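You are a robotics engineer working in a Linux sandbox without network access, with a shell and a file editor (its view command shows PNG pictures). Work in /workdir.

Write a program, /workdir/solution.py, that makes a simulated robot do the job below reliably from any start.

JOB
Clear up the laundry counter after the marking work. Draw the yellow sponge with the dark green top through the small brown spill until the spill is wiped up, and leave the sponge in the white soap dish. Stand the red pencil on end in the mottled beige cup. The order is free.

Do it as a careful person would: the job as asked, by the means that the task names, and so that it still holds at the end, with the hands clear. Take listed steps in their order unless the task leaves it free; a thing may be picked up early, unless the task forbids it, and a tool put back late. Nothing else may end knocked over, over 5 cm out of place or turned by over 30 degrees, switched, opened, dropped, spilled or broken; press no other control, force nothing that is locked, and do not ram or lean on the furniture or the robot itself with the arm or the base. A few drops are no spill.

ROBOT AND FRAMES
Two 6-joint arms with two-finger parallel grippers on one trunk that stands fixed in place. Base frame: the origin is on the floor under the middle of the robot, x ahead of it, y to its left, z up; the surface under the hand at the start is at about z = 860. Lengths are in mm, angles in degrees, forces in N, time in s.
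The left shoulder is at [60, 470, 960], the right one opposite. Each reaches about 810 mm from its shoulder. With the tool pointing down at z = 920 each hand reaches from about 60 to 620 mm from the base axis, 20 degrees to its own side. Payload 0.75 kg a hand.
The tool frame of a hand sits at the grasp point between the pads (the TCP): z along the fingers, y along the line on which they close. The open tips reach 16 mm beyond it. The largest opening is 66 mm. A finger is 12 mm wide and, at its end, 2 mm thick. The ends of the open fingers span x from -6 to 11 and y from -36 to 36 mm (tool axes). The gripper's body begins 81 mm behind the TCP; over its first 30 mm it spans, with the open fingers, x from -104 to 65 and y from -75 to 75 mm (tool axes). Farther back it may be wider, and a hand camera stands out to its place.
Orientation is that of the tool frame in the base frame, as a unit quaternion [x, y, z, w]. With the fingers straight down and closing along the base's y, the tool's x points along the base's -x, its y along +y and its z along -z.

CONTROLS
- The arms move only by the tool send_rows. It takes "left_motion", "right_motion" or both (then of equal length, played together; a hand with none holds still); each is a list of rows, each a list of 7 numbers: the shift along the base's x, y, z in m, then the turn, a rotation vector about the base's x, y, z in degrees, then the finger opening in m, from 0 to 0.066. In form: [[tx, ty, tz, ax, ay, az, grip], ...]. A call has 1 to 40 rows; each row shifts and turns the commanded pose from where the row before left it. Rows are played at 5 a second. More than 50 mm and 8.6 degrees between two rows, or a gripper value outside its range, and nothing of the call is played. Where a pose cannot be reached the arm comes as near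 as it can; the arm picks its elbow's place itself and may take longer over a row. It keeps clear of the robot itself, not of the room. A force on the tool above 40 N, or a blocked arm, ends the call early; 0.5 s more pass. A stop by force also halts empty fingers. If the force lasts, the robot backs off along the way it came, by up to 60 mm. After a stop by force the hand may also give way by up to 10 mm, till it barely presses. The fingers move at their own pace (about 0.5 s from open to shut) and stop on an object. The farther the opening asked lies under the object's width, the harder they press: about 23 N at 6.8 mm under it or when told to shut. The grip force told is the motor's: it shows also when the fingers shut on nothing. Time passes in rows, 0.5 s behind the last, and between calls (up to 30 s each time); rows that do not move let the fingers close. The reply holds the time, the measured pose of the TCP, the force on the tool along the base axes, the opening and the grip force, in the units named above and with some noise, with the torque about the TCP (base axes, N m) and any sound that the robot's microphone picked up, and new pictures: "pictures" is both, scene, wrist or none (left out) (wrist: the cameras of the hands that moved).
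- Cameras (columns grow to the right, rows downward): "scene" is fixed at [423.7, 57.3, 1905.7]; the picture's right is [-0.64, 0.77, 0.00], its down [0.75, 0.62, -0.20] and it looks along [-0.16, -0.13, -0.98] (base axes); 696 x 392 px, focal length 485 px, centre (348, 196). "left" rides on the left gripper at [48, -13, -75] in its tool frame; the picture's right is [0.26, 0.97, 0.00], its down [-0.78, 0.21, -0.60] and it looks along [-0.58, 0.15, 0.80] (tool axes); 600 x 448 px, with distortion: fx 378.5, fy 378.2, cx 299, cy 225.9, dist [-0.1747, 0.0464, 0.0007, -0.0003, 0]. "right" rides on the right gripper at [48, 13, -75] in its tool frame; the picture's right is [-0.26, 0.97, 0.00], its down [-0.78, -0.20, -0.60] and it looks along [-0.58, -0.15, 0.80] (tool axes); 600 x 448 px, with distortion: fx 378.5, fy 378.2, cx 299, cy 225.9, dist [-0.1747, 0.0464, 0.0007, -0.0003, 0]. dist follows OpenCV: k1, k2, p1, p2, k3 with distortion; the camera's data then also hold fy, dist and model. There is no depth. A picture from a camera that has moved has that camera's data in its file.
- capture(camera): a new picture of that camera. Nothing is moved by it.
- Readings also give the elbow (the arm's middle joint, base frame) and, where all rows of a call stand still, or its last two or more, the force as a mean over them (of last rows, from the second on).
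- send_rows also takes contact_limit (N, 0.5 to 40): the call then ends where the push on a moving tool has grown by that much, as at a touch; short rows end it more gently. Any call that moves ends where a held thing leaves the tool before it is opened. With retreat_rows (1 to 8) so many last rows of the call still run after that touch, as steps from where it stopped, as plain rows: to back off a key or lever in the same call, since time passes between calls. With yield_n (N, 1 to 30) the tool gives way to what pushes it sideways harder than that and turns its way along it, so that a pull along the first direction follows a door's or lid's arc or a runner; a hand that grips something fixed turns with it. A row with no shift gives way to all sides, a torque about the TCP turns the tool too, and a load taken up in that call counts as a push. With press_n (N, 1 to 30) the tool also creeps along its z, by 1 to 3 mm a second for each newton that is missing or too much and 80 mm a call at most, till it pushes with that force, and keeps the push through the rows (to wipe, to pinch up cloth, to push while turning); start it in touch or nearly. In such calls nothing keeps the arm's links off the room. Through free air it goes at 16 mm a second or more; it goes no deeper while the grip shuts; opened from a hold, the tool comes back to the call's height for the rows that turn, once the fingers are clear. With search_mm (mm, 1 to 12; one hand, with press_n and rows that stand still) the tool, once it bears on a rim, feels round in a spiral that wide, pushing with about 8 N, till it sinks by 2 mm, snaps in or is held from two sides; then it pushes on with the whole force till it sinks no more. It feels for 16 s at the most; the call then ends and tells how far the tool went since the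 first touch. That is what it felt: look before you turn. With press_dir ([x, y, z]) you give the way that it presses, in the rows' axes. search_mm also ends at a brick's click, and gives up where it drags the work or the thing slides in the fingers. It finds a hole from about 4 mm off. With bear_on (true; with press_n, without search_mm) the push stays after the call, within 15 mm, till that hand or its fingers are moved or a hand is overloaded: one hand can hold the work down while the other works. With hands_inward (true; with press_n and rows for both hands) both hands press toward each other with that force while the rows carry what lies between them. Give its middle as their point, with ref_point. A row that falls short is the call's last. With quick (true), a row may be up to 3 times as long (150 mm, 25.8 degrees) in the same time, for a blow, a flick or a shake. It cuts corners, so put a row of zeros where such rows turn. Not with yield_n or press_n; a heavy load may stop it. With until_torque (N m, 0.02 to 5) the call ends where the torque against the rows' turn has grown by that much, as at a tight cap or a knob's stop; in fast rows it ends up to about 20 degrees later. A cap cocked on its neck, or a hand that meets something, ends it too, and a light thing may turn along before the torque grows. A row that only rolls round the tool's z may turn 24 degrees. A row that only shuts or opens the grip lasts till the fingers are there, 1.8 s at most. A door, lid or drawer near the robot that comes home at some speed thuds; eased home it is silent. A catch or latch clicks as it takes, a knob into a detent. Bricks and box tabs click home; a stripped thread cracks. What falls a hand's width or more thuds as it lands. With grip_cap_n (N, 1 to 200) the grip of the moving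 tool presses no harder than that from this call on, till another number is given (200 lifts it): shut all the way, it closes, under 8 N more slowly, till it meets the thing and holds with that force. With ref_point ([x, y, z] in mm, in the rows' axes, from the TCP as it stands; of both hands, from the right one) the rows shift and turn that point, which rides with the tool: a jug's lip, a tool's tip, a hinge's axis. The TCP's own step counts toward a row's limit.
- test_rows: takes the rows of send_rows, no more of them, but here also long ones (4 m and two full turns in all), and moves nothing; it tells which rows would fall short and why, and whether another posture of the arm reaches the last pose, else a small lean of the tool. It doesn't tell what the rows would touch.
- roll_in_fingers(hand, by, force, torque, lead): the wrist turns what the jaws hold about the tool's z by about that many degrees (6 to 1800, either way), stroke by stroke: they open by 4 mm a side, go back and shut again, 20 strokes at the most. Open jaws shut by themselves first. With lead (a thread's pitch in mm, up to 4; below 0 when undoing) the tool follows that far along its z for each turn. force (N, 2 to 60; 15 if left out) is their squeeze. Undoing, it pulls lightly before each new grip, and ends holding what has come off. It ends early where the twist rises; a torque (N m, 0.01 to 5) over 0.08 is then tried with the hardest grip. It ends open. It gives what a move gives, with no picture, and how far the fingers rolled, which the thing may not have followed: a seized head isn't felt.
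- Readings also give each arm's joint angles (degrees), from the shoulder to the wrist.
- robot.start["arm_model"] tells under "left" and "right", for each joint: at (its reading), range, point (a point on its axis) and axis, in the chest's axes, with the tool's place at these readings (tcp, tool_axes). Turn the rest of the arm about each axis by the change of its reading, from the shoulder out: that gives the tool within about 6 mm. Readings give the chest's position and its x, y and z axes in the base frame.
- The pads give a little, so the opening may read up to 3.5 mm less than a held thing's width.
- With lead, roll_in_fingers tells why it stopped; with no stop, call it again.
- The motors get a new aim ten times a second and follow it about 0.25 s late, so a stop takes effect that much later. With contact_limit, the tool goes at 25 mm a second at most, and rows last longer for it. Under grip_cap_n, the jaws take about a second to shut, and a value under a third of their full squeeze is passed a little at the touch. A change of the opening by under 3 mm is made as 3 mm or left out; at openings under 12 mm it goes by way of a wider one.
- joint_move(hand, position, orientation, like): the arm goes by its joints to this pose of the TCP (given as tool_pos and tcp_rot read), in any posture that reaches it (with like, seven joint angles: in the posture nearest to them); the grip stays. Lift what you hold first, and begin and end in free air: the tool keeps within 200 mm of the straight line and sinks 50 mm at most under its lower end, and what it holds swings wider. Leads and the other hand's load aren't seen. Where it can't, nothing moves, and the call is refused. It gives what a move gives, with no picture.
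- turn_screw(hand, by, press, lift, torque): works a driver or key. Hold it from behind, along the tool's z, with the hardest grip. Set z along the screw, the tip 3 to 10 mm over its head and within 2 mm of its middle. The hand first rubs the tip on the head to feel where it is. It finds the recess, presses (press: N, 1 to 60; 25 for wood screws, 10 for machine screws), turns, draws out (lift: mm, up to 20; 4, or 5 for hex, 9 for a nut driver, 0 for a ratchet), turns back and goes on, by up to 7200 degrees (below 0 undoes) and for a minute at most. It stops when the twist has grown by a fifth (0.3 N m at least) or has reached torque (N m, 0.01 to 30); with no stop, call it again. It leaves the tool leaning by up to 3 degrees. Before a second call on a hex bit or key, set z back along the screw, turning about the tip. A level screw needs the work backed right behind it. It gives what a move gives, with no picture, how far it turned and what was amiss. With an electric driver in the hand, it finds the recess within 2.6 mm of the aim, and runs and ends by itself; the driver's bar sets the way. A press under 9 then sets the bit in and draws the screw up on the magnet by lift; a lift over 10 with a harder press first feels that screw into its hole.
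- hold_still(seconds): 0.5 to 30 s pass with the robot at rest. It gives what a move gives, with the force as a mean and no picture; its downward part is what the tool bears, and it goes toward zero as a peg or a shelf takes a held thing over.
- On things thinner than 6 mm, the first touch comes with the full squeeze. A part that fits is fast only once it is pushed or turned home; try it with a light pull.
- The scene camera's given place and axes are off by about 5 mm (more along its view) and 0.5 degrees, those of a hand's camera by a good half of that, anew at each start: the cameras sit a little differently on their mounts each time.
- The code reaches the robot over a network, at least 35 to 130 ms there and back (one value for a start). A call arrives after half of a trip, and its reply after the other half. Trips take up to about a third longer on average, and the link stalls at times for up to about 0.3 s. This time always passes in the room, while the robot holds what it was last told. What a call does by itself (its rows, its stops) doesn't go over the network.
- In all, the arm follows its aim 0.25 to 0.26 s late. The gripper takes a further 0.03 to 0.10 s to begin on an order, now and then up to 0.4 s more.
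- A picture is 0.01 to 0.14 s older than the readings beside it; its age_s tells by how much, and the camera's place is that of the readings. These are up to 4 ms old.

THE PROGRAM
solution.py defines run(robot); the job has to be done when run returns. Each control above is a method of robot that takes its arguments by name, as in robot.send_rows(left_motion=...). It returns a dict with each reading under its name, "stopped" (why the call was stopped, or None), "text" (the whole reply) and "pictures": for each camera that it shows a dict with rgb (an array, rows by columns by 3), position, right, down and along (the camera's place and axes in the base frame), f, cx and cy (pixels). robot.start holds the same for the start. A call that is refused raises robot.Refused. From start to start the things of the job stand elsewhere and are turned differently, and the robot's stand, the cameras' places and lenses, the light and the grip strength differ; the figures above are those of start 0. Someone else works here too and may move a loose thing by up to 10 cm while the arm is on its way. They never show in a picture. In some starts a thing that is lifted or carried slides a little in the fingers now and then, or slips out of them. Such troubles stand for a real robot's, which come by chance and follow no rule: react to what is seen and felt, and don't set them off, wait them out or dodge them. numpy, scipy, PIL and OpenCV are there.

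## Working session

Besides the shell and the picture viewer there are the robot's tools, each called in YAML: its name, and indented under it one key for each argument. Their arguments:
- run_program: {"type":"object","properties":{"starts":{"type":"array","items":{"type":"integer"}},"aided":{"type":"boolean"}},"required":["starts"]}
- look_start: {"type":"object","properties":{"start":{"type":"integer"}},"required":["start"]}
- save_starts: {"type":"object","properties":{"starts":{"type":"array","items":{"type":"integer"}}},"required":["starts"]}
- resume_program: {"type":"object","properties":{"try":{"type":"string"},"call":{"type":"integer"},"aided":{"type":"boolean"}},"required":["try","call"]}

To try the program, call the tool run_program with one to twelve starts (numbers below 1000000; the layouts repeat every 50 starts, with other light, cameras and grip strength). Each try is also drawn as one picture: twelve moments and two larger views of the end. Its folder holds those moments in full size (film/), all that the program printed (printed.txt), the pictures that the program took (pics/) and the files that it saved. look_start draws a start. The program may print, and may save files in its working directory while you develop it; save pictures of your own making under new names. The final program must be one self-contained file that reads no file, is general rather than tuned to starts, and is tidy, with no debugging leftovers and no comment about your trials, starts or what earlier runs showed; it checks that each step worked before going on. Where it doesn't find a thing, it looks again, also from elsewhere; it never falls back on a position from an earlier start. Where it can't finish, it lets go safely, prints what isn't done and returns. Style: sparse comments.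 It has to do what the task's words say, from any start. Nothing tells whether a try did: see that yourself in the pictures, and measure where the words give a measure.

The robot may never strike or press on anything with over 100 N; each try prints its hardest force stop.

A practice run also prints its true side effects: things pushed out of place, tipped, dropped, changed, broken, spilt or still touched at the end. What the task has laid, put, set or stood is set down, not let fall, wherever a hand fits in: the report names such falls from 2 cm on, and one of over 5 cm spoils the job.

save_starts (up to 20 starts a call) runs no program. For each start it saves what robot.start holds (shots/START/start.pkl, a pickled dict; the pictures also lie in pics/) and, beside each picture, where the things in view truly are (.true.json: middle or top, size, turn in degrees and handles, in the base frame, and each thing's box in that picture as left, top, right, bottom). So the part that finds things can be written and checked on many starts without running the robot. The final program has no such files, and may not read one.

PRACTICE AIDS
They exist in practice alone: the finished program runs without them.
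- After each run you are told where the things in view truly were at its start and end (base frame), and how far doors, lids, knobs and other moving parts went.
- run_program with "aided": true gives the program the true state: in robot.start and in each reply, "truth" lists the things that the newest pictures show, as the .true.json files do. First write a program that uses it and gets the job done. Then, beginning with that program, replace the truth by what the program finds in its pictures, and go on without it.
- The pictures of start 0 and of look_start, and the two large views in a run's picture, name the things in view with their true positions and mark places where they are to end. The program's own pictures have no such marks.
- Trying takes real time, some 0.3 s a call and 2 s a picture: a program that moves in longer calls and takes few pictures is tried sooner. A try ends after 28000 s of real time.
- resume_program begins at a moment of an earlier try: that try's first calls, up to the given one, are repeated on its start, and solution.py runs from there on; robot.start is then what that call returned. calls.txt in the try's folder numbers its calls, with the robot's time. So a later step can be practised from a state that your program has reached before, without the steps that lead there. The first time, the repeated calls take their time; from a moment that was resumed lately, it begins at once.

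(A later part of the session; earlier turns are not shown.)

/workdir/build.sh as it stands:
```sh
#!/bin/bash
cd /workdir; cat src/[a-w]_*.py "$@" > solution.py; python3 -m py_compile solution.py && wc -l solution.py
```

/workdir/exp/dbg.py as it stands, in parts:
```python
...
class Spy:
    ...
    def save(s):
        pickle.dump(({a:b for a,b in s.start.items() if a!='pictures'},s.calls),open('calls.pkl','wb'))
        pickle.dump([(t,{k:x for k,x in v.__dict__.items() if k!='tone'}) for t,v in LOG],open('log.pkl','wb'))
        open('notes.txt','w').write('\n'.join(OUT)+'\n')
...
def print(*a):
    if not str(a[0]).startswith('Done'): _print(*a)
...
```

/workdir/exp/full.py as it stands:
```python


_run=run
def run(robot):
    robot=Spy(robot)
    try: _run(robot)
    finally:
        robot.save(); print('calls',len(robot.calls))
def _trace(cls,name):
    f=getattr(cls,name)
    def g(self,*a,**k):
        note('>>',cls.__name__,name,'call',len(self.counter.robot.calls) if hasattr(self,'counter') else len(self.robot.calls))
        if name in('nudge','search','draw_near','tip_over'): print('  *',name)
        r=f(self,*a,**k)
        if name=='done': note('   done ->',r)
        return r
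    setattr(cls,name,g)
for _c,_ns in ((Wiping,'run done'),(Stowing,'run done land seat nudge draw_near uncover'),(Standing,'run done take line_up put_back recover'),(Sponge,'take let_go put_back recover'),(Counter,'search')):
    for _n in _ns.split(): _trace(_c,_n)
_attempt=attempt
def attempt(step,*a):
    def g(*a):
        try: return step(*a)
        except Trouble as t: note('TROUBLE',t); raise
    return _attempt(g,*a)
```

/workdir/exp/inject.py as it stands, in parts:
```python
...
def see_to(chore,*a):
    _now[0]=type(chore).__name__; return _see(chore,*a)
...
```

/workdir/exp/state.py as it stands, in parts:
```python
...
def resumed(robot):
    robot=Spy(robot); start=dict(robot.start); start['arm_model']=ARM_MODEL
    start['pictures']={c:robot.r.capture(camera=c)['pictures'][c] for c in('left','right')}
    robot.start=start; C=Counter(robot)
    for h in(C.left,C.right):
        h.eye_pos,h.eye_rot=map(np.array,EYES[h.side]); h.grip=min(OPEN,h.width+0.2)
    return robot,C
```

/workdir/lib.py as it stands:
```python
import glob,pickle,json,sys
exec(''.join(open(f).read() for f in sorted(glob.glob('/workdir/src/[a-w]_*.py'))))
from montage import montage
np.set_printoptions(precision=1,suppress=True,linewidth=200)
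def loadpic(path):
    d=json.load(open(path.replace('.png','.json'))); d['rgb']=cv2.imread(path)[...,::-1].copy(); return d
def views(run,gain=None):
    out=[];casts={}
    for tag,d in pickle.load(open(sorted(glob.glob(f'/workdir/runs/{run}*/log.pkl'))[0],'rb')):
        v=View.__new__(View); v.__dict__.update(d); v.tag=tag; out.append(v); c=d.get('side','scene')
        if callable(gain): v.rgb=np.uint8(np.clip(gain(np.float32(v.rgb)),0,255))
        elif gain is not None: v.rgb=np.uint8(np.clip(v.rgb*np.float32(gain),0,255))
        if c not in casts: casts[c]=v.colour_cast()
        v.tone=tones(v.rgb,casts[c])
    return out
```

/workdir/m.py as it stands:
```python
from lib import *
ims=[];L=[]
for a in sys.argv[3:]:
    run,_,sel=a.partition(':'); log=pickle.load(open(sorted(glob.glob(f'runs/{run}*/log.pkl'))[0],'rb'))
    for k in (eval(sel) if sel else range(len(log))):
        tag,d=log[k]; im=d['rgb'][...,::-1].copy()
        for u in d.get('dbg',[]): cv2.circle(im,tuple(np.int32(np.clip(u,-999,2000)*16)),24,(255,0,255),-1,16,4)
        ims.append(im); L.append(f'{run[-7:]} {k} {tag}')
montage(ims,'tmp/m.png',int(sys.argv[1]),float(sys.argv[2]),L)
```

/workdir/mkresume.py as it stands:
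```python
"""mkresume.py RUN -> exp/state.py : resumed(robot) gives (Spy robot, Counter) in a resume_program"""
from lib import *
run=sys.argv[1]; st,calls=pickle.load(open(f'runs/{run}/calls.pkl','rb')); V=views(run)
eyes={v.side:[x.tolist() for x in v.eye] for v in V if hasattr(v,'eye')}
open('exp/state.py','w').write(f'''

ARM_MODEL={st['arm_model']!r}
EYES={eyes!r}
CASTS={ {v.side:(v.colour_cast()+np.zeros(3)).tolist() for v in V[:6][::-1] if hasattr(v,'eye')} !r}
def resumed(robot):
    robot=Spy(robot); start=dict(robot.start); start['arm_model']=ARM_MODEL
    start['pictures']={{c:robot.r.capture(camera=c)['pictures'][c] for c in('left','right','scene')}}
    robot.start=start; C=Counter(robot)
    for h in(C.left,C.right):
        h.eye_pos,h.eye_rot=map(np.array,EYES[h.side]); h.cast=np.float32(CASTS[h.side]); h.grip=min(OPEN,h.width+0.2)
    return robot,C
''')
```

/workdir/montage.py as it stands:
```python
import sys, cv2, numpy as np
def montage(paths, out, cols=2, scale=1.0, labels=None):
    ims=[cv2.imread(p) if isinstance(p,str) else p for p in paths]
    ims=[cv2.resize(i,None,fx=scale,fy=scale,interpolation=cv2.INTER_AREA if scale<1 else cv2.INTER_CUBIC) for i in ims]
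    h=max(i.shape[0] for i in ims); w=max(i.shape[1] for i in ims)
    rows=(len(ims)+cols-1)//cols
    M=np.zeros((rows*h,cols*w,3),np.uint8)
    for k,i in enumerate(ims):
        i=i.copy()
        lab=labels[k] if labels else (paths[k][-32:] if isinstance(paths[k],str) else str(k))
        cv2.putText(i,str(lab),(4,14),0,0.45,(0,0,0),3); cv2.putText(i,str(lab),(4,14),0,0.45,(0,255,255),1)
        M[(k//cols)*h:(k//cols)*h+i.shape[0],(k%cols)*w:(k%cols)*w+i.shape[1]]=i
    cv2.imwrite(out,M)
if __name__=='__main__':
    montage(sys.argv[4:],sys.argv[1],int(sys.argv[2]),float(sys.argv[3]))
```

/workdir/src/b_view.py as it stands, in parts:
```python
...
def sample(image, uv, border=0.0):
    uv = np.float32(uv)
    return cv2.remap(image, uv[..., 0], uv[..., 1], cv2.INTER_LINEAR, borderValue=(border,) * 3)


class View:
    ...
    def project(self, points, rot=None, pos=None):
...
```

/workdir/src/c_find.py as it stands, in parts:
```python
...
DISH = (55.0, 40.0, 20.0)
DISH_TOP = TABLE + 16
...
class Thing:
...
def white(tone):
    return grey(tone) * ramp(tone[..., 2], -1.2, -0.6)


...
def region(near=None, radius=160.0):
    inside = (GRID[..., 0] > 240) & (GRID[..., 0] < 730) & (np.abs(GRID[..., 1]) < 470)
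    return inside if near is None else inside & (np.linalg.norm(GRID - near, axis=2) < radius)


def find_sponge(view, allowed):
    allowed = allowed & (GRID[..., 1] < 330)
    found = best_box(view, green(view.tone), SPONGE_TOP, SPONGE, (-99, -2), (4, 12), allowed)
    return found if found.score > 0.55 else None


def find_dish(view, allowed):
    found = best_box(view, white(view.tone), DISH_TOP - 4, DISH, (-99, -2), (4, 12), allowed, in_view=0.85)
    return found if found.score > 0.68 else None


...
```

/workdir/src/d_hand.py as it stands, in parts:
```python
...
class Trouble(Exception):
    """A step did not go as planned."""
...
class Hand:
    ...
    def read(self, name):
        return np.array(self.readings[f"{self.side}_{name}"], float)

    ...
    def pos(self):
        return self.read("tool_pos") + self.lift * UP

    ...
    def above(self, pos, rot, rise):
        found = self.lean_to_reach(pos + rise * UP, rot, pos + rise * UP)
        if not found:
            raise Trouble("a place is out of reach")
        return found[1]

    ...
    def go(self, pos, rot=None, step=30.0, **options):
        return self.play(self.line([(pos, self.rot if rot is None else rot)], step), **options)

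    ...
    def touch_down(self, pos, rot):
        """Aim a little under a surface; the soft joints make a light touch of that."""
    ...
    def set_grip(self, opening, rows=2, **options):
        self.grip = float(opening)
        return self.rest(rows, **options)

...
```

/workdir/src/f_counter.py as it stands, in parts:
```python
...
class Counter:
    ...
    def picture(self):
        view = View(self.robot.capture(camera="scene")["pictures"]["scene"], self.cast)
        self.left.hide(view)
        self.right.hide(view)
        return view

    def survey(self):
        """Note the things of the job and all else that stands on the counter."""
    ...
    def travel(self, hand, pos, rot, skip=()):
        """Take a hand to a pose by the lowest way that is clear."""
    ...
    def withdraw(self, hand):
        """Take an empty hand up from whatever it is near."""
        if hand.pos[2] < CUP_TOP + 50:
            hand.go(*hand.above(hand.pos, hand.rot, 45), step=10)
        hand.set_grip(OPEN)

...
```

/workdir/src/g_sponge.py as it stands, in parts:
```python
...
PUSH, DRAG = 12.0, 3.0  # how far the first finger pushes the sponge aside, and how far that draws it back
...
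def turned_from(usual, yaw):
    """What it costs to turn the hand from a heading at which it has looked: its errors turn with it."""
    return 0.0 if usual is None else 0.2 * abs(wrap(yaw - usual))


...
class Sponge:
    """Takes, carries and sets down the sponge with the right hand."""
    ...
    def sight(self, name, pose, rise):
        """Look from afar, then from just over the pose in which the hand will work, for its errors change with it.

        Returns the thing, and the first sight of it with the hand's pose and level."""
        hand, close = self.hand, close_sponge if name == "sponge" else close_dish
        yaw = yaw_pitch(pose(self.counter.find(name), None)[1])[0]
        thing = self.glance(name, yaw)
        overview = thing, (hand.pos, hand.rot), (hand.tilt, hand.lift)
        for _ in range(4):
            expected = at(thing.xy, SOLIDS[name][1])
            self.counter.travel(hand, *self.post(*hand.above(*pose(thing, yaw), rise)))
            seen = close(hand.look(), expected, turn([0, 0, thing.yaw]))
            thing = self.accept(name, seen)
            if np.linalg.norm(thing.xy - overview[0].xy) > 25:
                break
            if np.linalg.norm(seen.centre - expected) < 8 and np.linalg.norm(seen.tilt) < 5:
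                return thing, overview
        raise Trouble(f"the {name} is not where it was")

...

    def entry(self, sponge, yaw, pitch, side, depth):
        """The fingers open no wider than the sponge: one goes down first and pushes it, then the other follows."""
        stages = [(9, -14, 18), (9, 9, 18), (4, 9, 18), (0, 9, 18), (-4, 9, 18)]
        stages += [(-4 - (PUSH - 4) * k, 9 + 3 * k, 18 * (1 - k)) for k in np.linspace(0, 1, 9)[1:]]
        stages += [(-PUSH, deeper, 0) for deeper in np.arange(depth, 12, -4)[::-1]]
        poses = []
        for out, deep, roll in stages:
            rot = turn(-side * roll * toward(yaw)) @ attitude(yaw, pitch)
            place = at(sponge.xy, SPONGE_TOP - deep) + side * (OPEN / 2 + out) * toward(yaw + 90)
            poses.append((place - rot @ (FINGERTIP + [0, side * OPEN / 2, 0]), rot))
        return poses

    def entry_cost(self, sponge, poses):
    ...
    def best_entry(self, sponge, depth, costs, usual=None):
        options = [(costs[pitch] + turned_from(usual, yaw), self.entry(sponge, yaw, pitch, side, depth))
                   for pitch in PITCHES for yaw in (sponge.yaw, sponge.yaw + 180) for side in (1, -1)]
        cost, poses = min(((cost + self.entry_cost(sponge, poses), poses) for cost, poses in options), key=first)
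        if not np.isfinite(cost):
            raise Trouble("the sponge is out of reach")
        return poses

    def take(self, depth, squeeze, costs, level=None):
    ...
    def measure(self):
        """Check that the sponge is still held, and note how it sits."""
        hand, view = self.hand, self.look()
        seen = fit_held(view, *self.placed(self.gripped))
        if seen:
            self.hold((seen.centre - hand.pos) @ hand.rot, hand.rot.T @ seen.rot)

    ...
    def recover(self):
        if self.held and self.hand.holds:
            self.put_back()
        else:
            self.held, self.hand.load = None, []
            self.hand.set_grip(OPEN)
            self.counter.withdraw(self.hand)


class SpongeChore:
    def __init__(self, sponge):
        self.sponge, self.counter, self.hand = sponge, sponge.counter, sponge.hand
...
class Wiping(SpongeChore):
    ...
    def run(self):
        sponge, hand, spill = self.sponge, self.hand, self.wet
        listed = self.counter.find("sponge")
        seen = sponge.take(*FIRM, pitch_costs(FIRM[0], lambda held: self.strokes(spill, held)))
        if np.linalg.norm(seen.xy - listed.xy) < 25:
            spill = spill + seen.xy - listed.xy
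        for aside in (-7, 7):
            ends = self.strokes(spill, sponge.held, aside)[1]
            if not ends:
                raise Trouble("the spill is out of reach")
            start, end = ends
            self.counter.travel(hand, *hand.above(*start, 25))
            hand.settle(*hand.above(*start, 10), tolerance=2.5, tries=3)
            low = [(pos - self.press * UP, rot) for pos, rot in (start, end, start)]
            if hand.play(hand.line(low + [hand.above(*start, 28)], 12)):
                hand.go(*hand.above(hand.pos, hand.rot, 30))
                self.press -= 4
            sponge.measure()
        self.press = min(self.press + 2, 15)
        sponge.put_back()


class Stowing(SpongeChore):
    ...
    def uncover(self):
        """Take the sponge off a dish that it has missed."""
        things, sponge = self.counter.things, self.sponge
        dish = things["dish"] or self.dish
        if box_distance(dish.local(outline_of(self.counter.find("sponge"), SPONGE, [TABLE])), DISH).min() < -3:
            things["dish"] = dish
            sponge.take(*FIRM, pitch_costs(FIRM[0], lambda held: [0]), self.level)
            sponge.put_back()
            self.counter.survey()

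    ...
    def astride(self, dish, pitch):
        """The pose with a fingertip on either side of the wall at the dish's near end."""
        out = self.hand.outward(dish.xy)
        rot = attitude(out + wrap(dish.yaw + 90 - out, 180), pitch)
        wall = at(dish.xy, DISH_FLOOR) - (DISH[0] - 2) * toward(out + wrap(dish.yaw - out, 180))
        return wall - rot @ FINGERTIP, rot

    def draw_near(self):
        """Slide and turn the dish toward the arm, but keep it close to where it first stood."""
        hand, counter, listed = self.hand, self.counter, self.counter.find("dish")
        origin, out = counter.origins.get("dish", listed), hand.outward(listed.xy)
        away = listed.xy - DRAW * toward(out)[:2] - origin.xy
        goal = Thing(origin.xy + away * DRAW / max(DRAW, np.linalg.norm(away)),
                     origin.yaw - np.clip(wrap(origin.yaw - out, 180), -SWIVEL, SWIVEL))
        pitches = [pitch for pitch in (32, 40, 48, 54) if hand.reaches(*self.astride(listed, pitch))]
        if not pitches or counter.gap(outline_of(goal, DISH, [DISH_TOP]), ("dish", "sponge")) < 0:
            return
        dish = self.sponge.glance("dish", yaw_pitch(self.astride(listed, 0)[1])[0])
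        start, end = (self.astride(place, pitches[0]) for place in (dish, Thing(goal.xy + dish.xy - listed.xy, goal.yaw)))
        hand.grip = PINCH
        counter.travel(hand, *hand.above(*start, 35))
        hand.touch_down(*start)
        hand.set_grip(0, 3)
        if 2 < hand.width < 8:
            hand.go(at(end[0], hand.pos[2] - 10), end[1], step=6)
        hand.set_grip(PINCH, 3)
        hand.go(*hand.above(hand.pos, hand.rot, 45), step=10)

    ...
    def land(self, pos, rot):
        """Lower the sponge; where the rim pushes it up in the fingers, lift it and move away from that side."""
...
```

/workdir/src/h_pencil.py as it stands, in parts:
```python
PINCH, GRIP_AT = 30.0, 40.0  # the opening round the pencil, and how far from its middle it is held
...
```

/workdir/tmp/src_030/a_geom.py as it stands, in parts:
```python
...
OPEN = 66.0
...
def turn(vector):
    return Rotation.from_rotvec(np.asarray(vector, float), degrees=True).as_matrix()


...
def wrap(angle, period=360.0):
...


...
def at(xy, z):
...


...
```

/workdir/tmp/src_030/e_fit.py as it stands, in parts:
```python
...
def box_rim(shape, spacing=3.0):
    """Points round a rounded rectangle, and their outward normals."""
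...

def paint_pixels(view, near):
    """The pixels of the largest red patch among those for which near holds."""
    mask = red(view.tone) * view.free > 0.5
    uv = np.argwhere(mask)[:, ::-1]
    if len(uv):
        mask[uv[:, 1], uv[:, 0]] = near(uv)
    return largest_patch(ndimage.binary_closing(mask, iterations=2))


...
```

View /workdir/tmp/m.png

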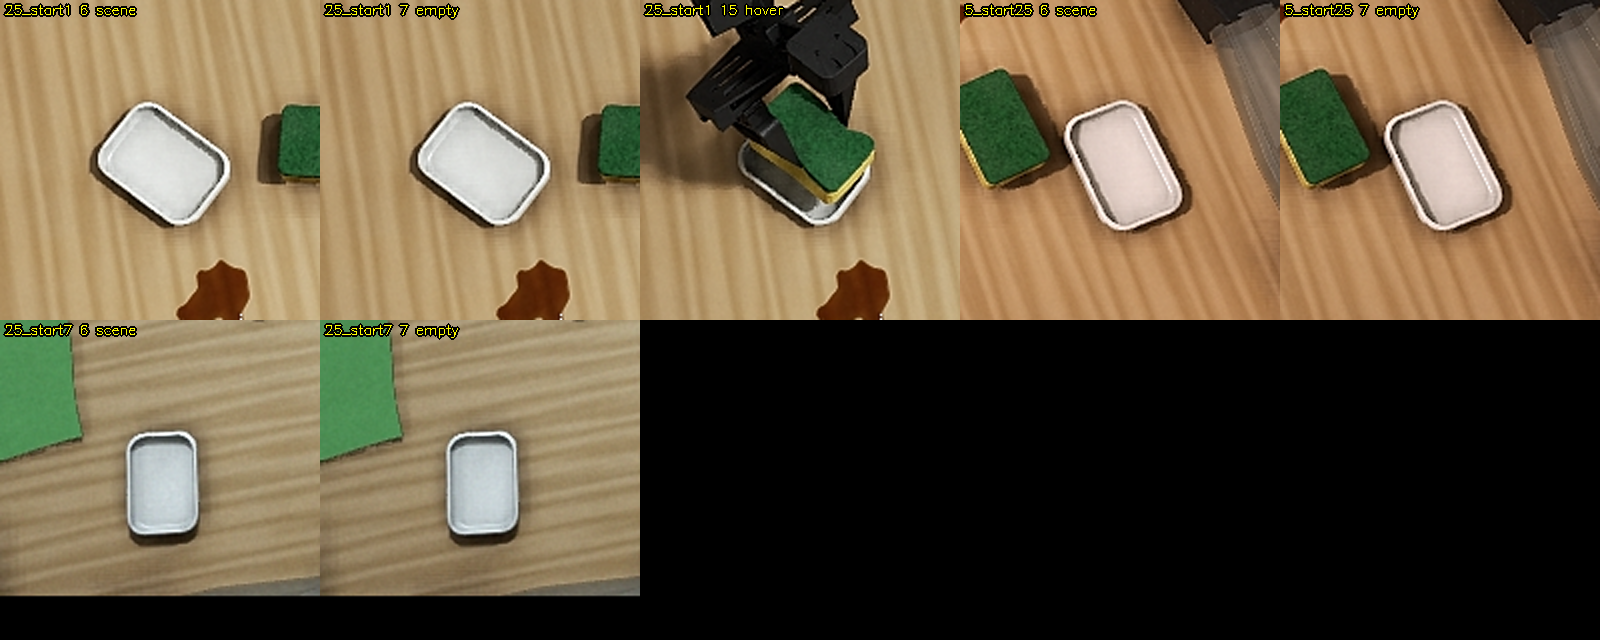

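```bash
cd /workdir && for s in 4 30; do echo == $s; grep -B4 -A1 "TROUBLE" runs/039_start$s/notes.txt | cut -c1-150; done; cat > r3.py <<'E'
from lib import *
def share(view, sponge):
    points, normals = box_rim(DISH)
    bands = [at(sponge.xy, DISH_TOP) + np.c_[points + out * normals, np.zeros(len(points))] @ turn([0, 0, sponge.yaw]).T for out in range(-8, 7, 2)]
    return (sample(white(view.tone), view.project(np.array(bands))).max(0) > 0.4).mean()
for r in sorted(glob.glob('runs/03[0569]_*')):
    try: V=views(r[5:])
    except Exception as e: continue
    out=[]
    for v in V:
        if v.tag.endswith('seat') and hasattr(v,'args'): out.append(round(share(v,Thing(*v.args[1])),2))
    print(r[5:],*out,end=' | ')
E
python r3.py
```

```text
== 4
19 call 49 g/take/sight right [ 372.  -109.9  931.1] [69. 24.] 65.5 0.0
     close_sponge shift [-1.6 -0.  -0.2] [-0.  -0.3 -0.2] 1.0
   !! 54 [] stopped in row 2 (right hand): the held thing left the tool; the commanded pose is now the measured one
20 call 56 take/measure/look right [ 376.5 -108.7  927.6] [69. 24.] 53.2 0.1
TROUBLE the sponge left the fingers
>> Sponge recover call 56
== 30
   !! 25 [] stopped in row 1 (right hand): the held thing left the tool; the commanded pose is now the measured one
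11 call 26 take/measure/look right [360.2 -97.1 912.1] [63. 40.] 44.2 1.8
     fit_held None
12 call 30 run/measure/look right [531.4  21.5 920.9] [51. 40.] 43.7 0.0
TROUBLE the sponge left the fingers
>> Sponge recover call 30
--
16 call 41 g/take/sight right [354.  -88.  929.6] [64. 40.] 65.8 0.2
     close_sponge shift [-2.2 -0.2 -0.3] [ 0.5 -0.7  0.1] 0.99
   !! 48 [] stopped in row 2 (right hand): the held thing left the tool; the commanded pose is now the measured one
17 call 50 take/measure/look right [355.3 -91.  920. ] [63. 39.] 42.2 0.1
TROUBLE the sponge left the fingers
>> Sponge recover call 50
--
28 call 91 sight/glance/vantage right [ 467.7 -207.1  969.5] [-265.   12.] 65.6 0.1
     fit_dish {'yaw': np.float64(92.36), 'score': np.float64(1.0), 'centre': array([ 470. , -120.1,  881.9]), 'tilt': array([ 2. , -0.8, -0. ])}
29 call 93 g/run/sight right [ 466.9 -120.9  924.4] [-268.   24.] 65.6 0.1
     close_dish shift [-11.7 -13.9  -0.6] [ -5.9  40.7 -10.6] 0.79
TROUBLE the dish is not where it was
>> Sponge recover call 93
030_start12 0.52 | 030_start17 0.74 | 030_start18 0.54 | 030_start19 0.77 | 030_start2 0.8 | 030_start20 0.79 | 030_start21 0.8 | 030_start3 0.73 | 030_start5 0.75 | 030_start9 0.74 | 035_start22 0.51 | 035_start23 0.51 0.51 | 035_start26 0.75 | 035_start27 0.55 | 035_start28 0.62 | 035_start30 0.54 0.5 0.5 0.52 | 035_start31 0.54 | 035_start32 0.79 | 035_start33 0.64 | 035_start34 0.52 | 036_start36 0.69 | 036_start38 | 036_start39 0.51 | 036_start8 | 039_start0 0.51 | 039_start1 0.18 0.18 0.18 0.18 0.18 0.18 | 039_start23 0.57 | 039_start24 0.51 | 039_start30 0.51 | 039_start31 0.51 | 039_start33 0.79 | 039_start34 0.52 | 039_start4 0.31 0.51 | 039_start7 0.8 | 
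```

```bash
cd /workdir && python - <<'E'
import re
p='src/g_sponge.py'; s=open(p).read()
s=s.replace('''    def entry(self, sponge, yaw, pitch, side, depth):
        """The fingers open no wider than the sponge: one goes down first and pushes it, then the other follows."""
        stages = [(9, -14, 18), (9, 9, 18), (4, 9, 18), (0, 9, 18), (-4, 9, 18)]
        stages += [(-4 - (PUSH - 4) * k, 9 + 3 * k, 18 * (1 - k)) for k in np.linspace(0, 1, 9)[1:]]
        stages += [(-PUSH, deeper, 0) for deeper in np.arange(depth, 12, -4)[::-1]]
''','''    def entry(self, sponge, yaw, pitch, side, depth, lean):
        """The fingers open no wider than the sponge: one goes down first and pushes it, then the other follows."""
        lower = OPEN / 2 * np.radians(lean)
        stages = [(9, -14, 18), (9, 9, 18), (4, 9, 18), (0, 9, 18), (-4, 9, 18)]
        stages += list(np.linspace(stages[-1], (-PUSH, 12 + lower, lean), 9)[1:])
        stages += [(-PUSH, deeper + lower, lean) for deeper in np.arange(depth, 12, -4)[::-1]]
''')
s=s.replace('''        options = [(costs[pitch] + turned_from(usual, yaw), self.entry(sponge, yaw, pitch, side, depth))
                   for pitch in PITCHES for yaw in (sponge.yaw, sponge.yaw + 180) for side in (1, -1)]
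        cost, poses = min(((cost + self.entry_cost(sponge, poses), poses) for cost, poses in options), key=first)
        if not np.isfinite(cost):
            raise Trouble("the sponge is out of reach")
        return poses
''','''        for lean in (0, 7, 13):
            options = [(costs[pitch] + turned_from(usual, yaw), self.entry(sponge, yaw, pitch, side, depth, lean))
                       for pitch in PITCHES for yaw in (sponge.yaw, sponge.yaw + 180) for side in (1, -1)]
            cost, poses = min(((cost + self.entry_cost(sponge, poses), poses) for cost, poses in options), key=first)
            if np.isfinite(cost):
                return poses
        raise Trouble("the sponge is out of reach")
''')
s=s.replace("DISH).min() < -3:","DISH).min() < 6:")
s=s.replace('''        sponge.measure()
        self.land(''','''        sponge.measure()
        if changed_about(dish, self.counter.view, self.counter.picture()):
            raise Trouble("the dish is not where it was")
        self.land(''')
open(p,'w').write(s)
p='src/e_fit.py'; s=open(p).read()
s=s.replace('''def paint_pixels(''','''def changed_about(dish, before, now):
    return False


def paint_pixels(''')
open(p,'w').write(s)
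E
grep -n "def yaw_pitch" -A3 src/a_geom.py; python mkresume.py 039_start1; sed -n 138,150p runs/039_start1/calls.txt | cut -c1-120; cat exp/e21.py
```

```text
51:def yaw_pitch(rot):
52-    yaw = heading(rot[:, 1]) - 90
53-    return yaw, float(np.degrees(np.arctan2(rot[:, 2] @ toward(yaw), -rot[2, 2])))
54-
138 269.9 s send_rows
139 272.3 s send_rows
140 274.1 s send_rows
141 275.6 s send_rows
142 276.6 s send_rows
143 278.3 s send_rows
144 279.3 s send_rows
145 284.1 s send_rows
146 284.3 s capture
147 292.2 s send_rows
148 293.1 s send_rows
149 295.9 s send_rows
150 297.7 s send_rows


def run(robot):
    robot,C=resumed(robot); L,R=C.left,C.right; R.grip=OPEN
    try:
        L.play(L.sweep([L.posture(np.array([340,200,1080.]),attitude(-60,30)),L.posture(np.array([390,20,965.]),attitude(-85,35))]))
        L.look(); R.look()
        pos,rot=R.pos,R.rot
        for dz in (-16,-32,-44):
            R.go(pos+dz*UP,rot,step=6); L.look(); R.look()
        R.go(pos,rot,step=6); L.look(); R.look()
        R.go(pos+40*UP,rot,step=6); L.look(); R.look()
    finally: robot.save()
```

```bash
cd /workdir && cat > exp/e24.py <<'E'


def run(robot):
    robot,C=resumed(robot)
    try:
        C.survey(); print({k:t and (t.xy,t.yaw) for k,t in C.things.items()})
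        off=C.things['dish'].xy-[568,-27]
        C.origins={'dish':Thing(off+[549,-108],129)}
        S=Stowing(Sponge(C)); S.dish=Thing((548,-120),132); S.level=(np.eye(3),0.0)
        print('result',see_to(S))
    finally: robot.save(); print('calls',len(robot.calls))
E
sed '1,/^        robot.save(); print/d' exp/full.py > exp/trace.py; head -3 exp/trace.py; ./build.sh exp/dbg.py exp/state.py exp/trace.py exp/e24.py
```

```text
def _trace(cls,name):
    f=getattr(cls,name)
    def g(self,*a,**k):
1961 solution.py
```

resume_program:
  try: "039_start1"
  call: 145

```text
start 1: the program ran to its end; ended at 457 s after 63 calls; force stops 0; side effects: none; picture: runs/040_start1/film.png
truly, at the start (base frame, mm): sponge middle [396.0, -84.0, 876.0]; soap dish middle [549.0, -108.0, 868.0], turned 129.0 degrees; eye pencil middle [455.0, 183.0, 864.0], turned -178.0 degrees; brush cup middle [536.0, 174.0, 905.0], turned 120.0 degrees; ultrasonic cleaner start button middle [571.0, 320.0, 909.0], slid to -0.0 (shut 0.0, open 4.0)
truly, at the end (base frame, mm): sponge middle [545.0, -111.0, 883.0]; soap dish middle [568.0, -27.0, 868.0], turned 130.0 degrees; eye pencil middle [455.0, 183.0, 864.0], turned -178.0 degrees; brush cup middle [536.0, 174.0, 905.0], turned 120.0 degrees; mixing cup middle [470.0, 600.0, 903.0], turned -90.0 degrees; green wiping cloth middle [462.0, -422.0, 863.0], its own corners [[363.0, -318.0, 863.0], [357.0, -516.0, 863.0], [556.0, -522.0, 864.0], [562.0, -325.0, 865.0]], 100% lying open; ultrasonic cleaner start button middle [571.0, 320.0, 909.0], slid to -0.0 (shut 0.0, open 4.0); towel warmer door middle [627.0, -661.0, 1059.0], turned to 0.0 degrees (shut 0.0, open 110.0)
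truly, parts that move: ultrasonic cleaner start button slides from 0 (shut) to 4 (open) mm: -0 at the start, -0 to -0 on the way, -0 at the end; ultrasonic cleaner lid turns from 0 (shut) to 105 (open) degrees: -0 at the start, -0 to -0 on the way, -0 at the end; towel warmer door turns from 0 (shut) to 110 (open) degrees: 0 at the start, 0 to 0 on the way, 0 at the end; battery charger spring contact slides from 0 (shut) to 4 (open) mm: -0 at the start, -0 to -0 on the way, -0 at the end; cleaning cupboard right door turns from 0 (shut) to 100 (open) degrees: 0 at the start, 0 to 0 on the way, 0 at the end; hand vacuum power button slides from 0 (shut) to 2 (open) mm: -0 at the start, -0 to -0 on the way, -0 at the end
{'sponge': (array([538., -98.]), 126.0), 'dish': (array([564., -12.]), 132.0), 'pencil': (array([450.2, 194.1]), 91.71372901770692), 'cup': (array([528.8, 186.4]), 0.0)}
Trouble: the sponge is not where it was.
Trouble: the sponge is not where it was.
Trouble: the sponge is not where it was.
Trouble: the sponge is not where it was.
Trouble: the sponge is not where it was.
Trouble: the sponge is not where it was.
result False
calls 60
```

```bash
cd /workdir && cut -c1-190 runs/040_start1/notes.txt | head -24; python m.py 4 0.55 "040_start1:[1,2,3,4]"
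```

```text
0 call 1 scene
1 call 2 scene
>> Stowing done call 2
   done -> False
>> Stowing run call 2
>> Stowing uncover call 2
>> Sponge take call 2
2 call 4 sight/glance/vantage right [ 549.  -171.6  982.7] [-235.   13.] 65.5 0.0
     fit_sponge {'yaw': np.float64(134.04), 'score': np.float64(0.96), 'centre': array([ 535.5, -120.7,  887.4]), 'tilt': array([  5.8, -10.4,   0.3])}
3 call 7 g/take/sight right [ 525.2 -120.4  930.6] [-46.  33.] 65.5 0.1
     close_sponge shift [-15.  -23.    8.8] [-0.2  0.8 -2.3] 0.97
TROUBLE the sponge is not where it was
>> Sponge recover call 7
4 call 12 scene
>> Stowing done call 12
   done -> False
>> Stowing run call 12
>> Stowing uncover call 12
>> Sponge take call 12
5 call 14 sight/glance/vantage right [ 547.7 -171.3  985.7] [-234.   14.] 65.5 0.1
     fit_sponge {'yaw': np.float64(134.51), 'score': np.float64(1.0), 'centre': array([ 515. , -129.1,  881. ]), 'tilt': array([0.5, 0.6, 0. ])}
6 call 16 g/take/sight right [ 523.  -119.8  933.3] [-46.  33.] 65.5 0.0
     close_sponge shift [-16.8 -23.9  11.6] [-0.1  0.9 -2.6] 0.91
TROUBLE the sponge is not where it was
```

View /workdir/tmp/m.png

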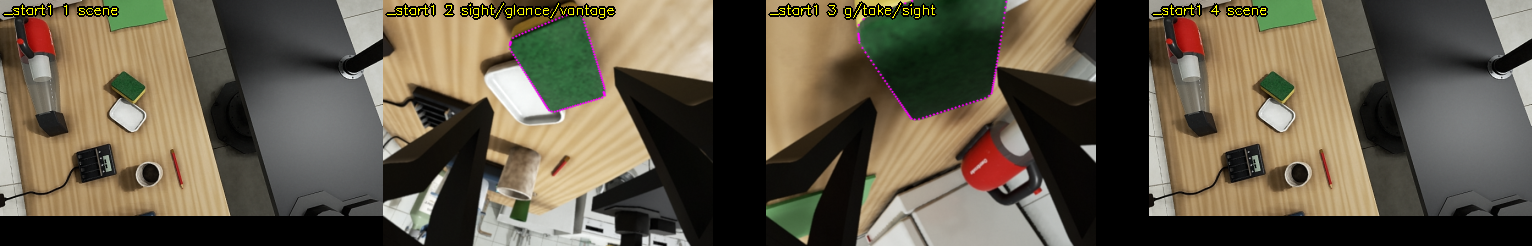

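```bash
cd /workdir && python - <<'E'
p='src/g_sponge.py'; s=open(p).read()
s=s.replace('''        hand, close = self.hand, close_sponge if name == "sponge" else close_dish
''','''        hand, (close, leeway) = self.hand, (close_sponge, 50) if name == "sponge" else (close_dish, 25)
''')
s=s.replace("overview[0].xy) > 25:","overview[0].xy) > leeway:")
s=s.replace('''            self.counter.withdraw(self.hand)


class SpongeChore''','''            self.counter.withdraw(self.hand)
            self.hand.tilt, self.hand.lift = np.eye(3), 0.0


class SpongeChore''')
open(p,'w').write(s)
E
./build.sh exp/dbg.py exp/state.py exp/trace.py exp/e24.py
```

```text
1962 solution.py
```

resume_program:
  try: "039_start1"
  call: 145

```text
start 1: the program ran to its end; ended at 466 s after 97 calls; force stops 0; side effects: soap dish was pushed out of place; picture: runs/041_start1/film.png
truly, at the start (base frame, mm): sponge middle [396.0, -84.0, 876.0]; soap dish middle [549.0, -108.0, 868.0], turned 129.0 degrees; eye pencil middle [455.0, 183.0, 864.0], turned -178.0 degrees; brush cup middle [536.0, 174.0, 905.0], turned 120.0 degrees; ultrasonic cleaner start button middle [571.0, 320.0, 909.0], slid to -0.0 (shut 0.0, open 4.0)
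truly, at the end (base frame, mm): sponge middle [595.0, -164.0, 880.0]; soap dish middle [593.0, -163.0, 868.0], turned 113.0 degrees; eye pencil middle [455.0, 183.0, 864.0], turned -178.0 degrees; brush cup middle [536.0, 174.0, 905.0], turned 120.0 degrees; mixing cup middle [470.0, 600.0, 903.0], turned -90.0 degrees; green wiping cloth middle [462.0, -422.0, 863.0], its own corners [[363.0, -318.0, 863.0], [357.0, -516.0, 863.0], [556.0, -522.0, 864.0], [562.0, -325.0, 865.0]], 100% lying open; ultrasonic cleaner start button middle [571.0, 320.0, 909.0], slid to -0.0 (shut 0.0, open 4.0)
truly, parts that move: ultrasonic cleaner start button slides from 0 (shut) to 4 (open) mm: -0 at the start, -0 to -0 on the way, -0 at the end; hand vacuum power button slides from 0 (shut) to 2 (open) mm: -0 at the start, -0 to -0 on the way, -0 at the end; battery charger spring contact slides from 0 (shut) to 4 (open) mm: -0 at the start, -0 to -0 on the way, -0 at the end; ultrasonic cleaner lid turns from 0 (shut) to 105 (open) degrees: -0 at the start, -0 to -0 on the way, -0 at the end; cleaning cupboard right door turns from 0 (shut) to 100 (open) degrees: 0 at the start, 0 to 0 on the way, 0 at the end
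{'sponge': (array([538., -98.]), 126.0), 'dish': (array([564., -12.]), 132.0), 'pencil': (array([450.2, 194.1]), 91.69913464168667), 'cup': (array([528.8, 186.3]), 0.0)}
Trouble: the sponge left the fingers.
  * draw_near
result True
calls 94
```

```bash
cd /workdir && cut -c1-170 runs/041_start1/notes.txt | head -60; cat > r4.py <<'E'
from lib import *
for k,v in enumerate(views(sys.argv[1])):
    if v.tag=='scene':
        print(k,[t and (t.xy.round(),t.yaw) for t in (find_dish(v,region()),find_sponge(v,region()))])
E
python r4.py 041_start1
```

```text
0 call 1 scene
1 call 2 scene
>> Stowing done call 2
   done -> False
>> Stowing run call 2
>> Stowing uncover call 2
>> Sponge take call 2
2 call 4 sight/glance/vantage right [ 549.2 -171.1  983.3] [-234.   14.] 65.5 0.1
     fit_sponge {'yaw': np.float64(133.95), 'score': np.float64(1.0), 'centre': array([ 535.6, -121.2,  887.6]), 'tilt': array([  5.7, -10.3,   0.3])}
3 call 7 g/take/sight right [ 526.  -119.   932.4] [-46.  33.] 65.5 0.1
     close_sponge shift [-14.6 -22.1   8.7] [-0.3  0.8 -2.5] 0.99
4 call 9 g/take/sight right [ 553.2 -120.8  930.4] [-49.  26.] 65.5 0.0
     close_sponge shift [0.1 2.7 2.4] [0.4 0.5 0.1] 1.0
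5 call 17 take/measure/look right [ 550.8 -115.4  928.5] [-48.  25.] 44.1 0.7
TROUBLE the sponge left the fingers
>> Sponge recover call 17
6 call 22 scene
>> Stowing done call 22
   done -> False
>> Stowing run call 22
>> Stowing uncover call 22
>> Sponge take call 22
7 call 24 sight/glance/vantage right [ 544.8 -157.8  982.6] [-240.   15.] 65.9 0.0
     fit_sponge {'yaw': np.float64(125.43), 'score': np.float64(0.99), 'centre': array([ 540.3, -102.9,  878.7]), 'tilt': array([-4.1,  0.8, -0.1])}
8 call 26 g/take/sight right [546.8 -90.4 930.6] [-235.   26.] 65.9 0.1
     close_sponge shift [-2.8 -2.7  1.4] [-1.1  0.7  0.3] 1.0
9 call 36 take/measure/look right [556.  -91.  932.4] [-235.   27.] 45.2 3.5
     fit_held shift [ 3.8 -0.5 -6.7] [ 0.1 -4.3  1.9] 0.81
>> Sponge put_back call 36
>> Sponge let_go call 38
10 call 41 put_back/g/let_go right [ 514.6 -108.7  949. ] [36. 20.] 65.9 0.0
11 call 43 scene
>> Stowing draw_near call 43
12 call 45 draw_near/glance/vantage right [511.6 -57.  971.6] [48. 22.] 65.9 0.2
     fit_dish {'yaw': np.float64(139.84), 'score': np.float64(0.88), 'centre': array([582.3, -12.1, 866.9]), 'tilt': array([-5.5,  1.2, -0.1])}
13 call 55 scene
14 call 57 sight/glance/vantage right [ 579.2 -241.5  979. ] [-253.   17.] 65.9 0.1
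     fit_dish {'yaw': np.float64(117.12), 'score': np.float64(0.96), 'centre': array([ 585.3, -160.4,  877.6]), 'tilt': array([ 1.2, -1.3, -0. ])}
15 call 59 g/run/sight right [ 572.9 -169.5  932.6] [-244.   35.] 65.9 0.0
     close_dish shift [ 1.1 -7.6 -3.1] [-1.4 -1.3  1.3] 1.0
16 call 61 g/run/sight right [ 580.5 -166.9  935.5] [-242.   34.] 65.9 0.0
     close_dish shift [-0.5 -0.4 -0.9] [ 0.4 -0.3  0.4] 0.98
>> Sponge take call 61
17 call 63 sight/glance/vantage right [ 422.1 -143.   984. ] [19. 11.] 65.9 0.2
     fit_sponge {'yaw': np.float64(18.54), 'score': np.float64(1.0), 'centre': array([ 494.8, -145.8,  893.2]), 'tilt': array([-2. ,  1.4,  0. ])}
18 call 65 g/take/sight right [ 498.1 -155.1  930.9] [19. 32.] 65.9 0.0
     close_sponge shift [-2.7 -2.4 -1.1] [-0.8 -0.4 -0.3] 0.97
19 call 77 take/measure/look right [ 499.  -156.9  924.7] [18. 32.] 52.8 3.1
     fit_held shift [ 4.7  0.1 -0.9] [-0.3 -1.1  1.2] 1.0
20 call 79 run/measure/look right [ 580.5 -167.   936.4] [-243.   34.] 52.8 3.0
     fit_held shift [ 5.1 -0.  -1. ] [-1.2 -1.4  1.3] 1.0
21 call 80 scene
>> Stowing land call 80
22 call 83 g/land/look right [ 581.  -168.2  925.4] [-243.   33.] 52.8 2.9
23 call 87 g/land/look right [ 583.5 -167.8  913.1] [-243.   32.] 52.8 2.7
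     pushed_up 0.0 [0. 0. 0.]
>> Sponge let_go call 87
24 call 90 run/g/let_go right [ 583.5 -169.3  962.2] [-243.   34.] 65.9 0.1
>> Stowing seat call 90
25 call 92 run/g/seat right [ 577.3 -242.8  977.4] [-252.   15.] 65.9 0.2
0 [(array([564., -12.]), 132.0), (array([538., -98.]), 126.0)]
1 [(array([564., -12.]), 132.0), (array([538., -98.]), 126.0)]
6 [(array([570.,   2.]), 138.0), (array([540., -82.]), 120.0)]
11 [(array([576.,   8.]), 138.0), (array([502., -88.]), 36.0)]
13 [(array([ 588., -146.]), 108.0), (array([ 484., -124.]), 18.0)]
21 [None, None]
26 [None, (array([ 590., -148.]), 114.0)]
```

View /workdir/runs/041_start1/film.png

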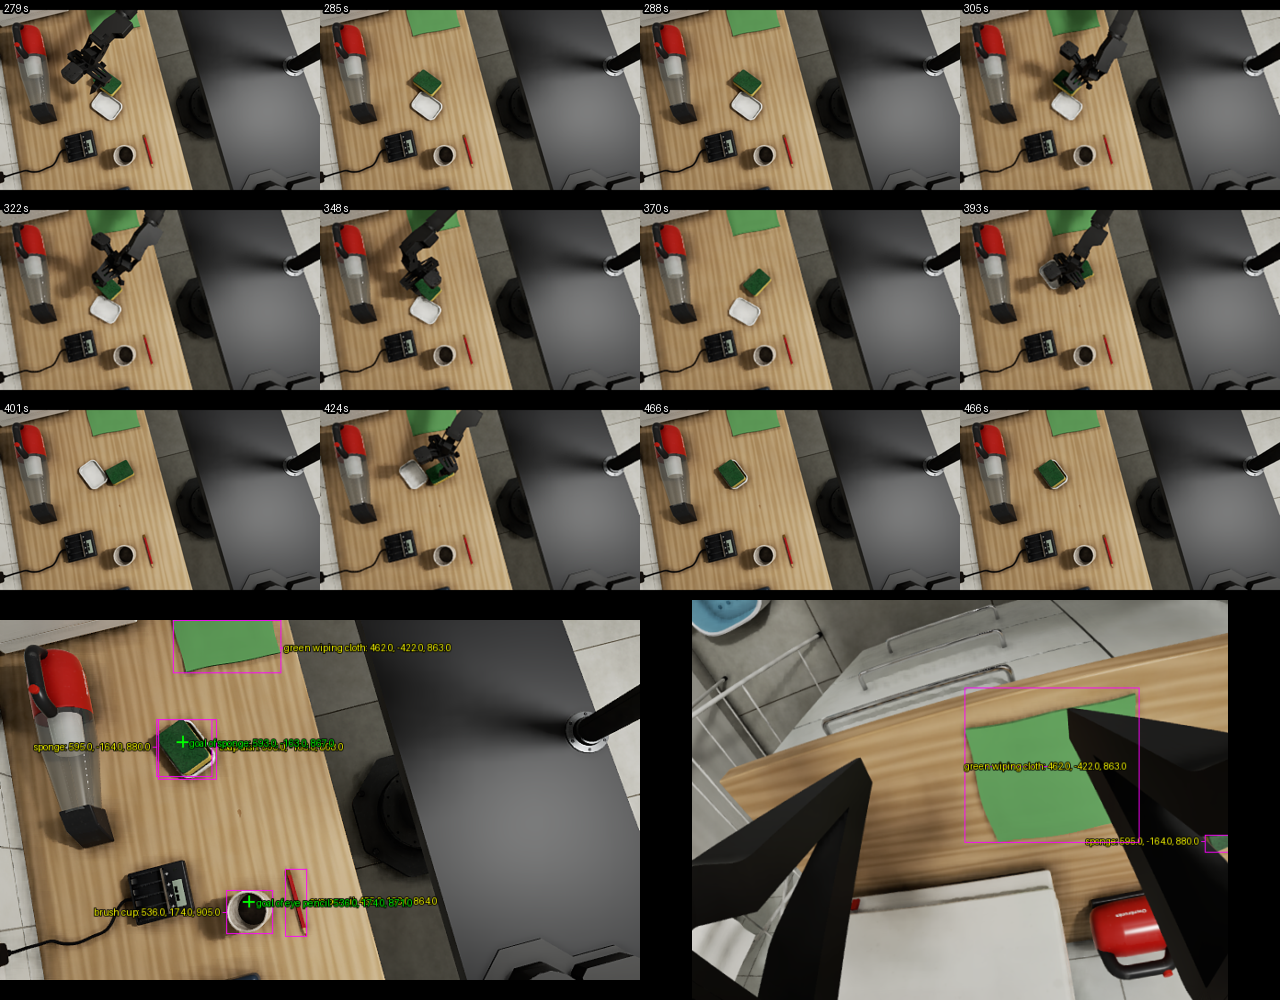

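```bash
cd /workdir && python - <<'E'
p='src/g_sponge.py'; s=open(p).read()
old=s[s.index("        start, end = (self.astride(place, pitches[0])"):s.index("        hand.set_grip(PINCH, 3)\n        hand.go(*hand.above(hand.pos, hand.rot, 45), step=10)")]
new='''        (pos, rot), spin = self.astride(dish, pitches[0]), turn([0, 0, wrap(goal.yaw - dish.yaw, 180)])
        end = at(dish.xy + goal.xy - listed.xy, 0) + spin @ (pos - at(dish.xy, 0))
        hand.grip = PINCH
        counter.travel(hand, *hand.above(pos, rot, 35))
        hand.touch_down(pos, rot)
        hand.set_grip(0, 3)
        if 2 < hand.width < 8:
            hand.go(at(end, hand.pos[2] - 10), spin @ rot, step=6)
'''
s=s.replace(old,new)
open(p,'w').write(s)
E
./build.sh exp/dbg.py exp/full.py
```

```text
1948 solution.py
```

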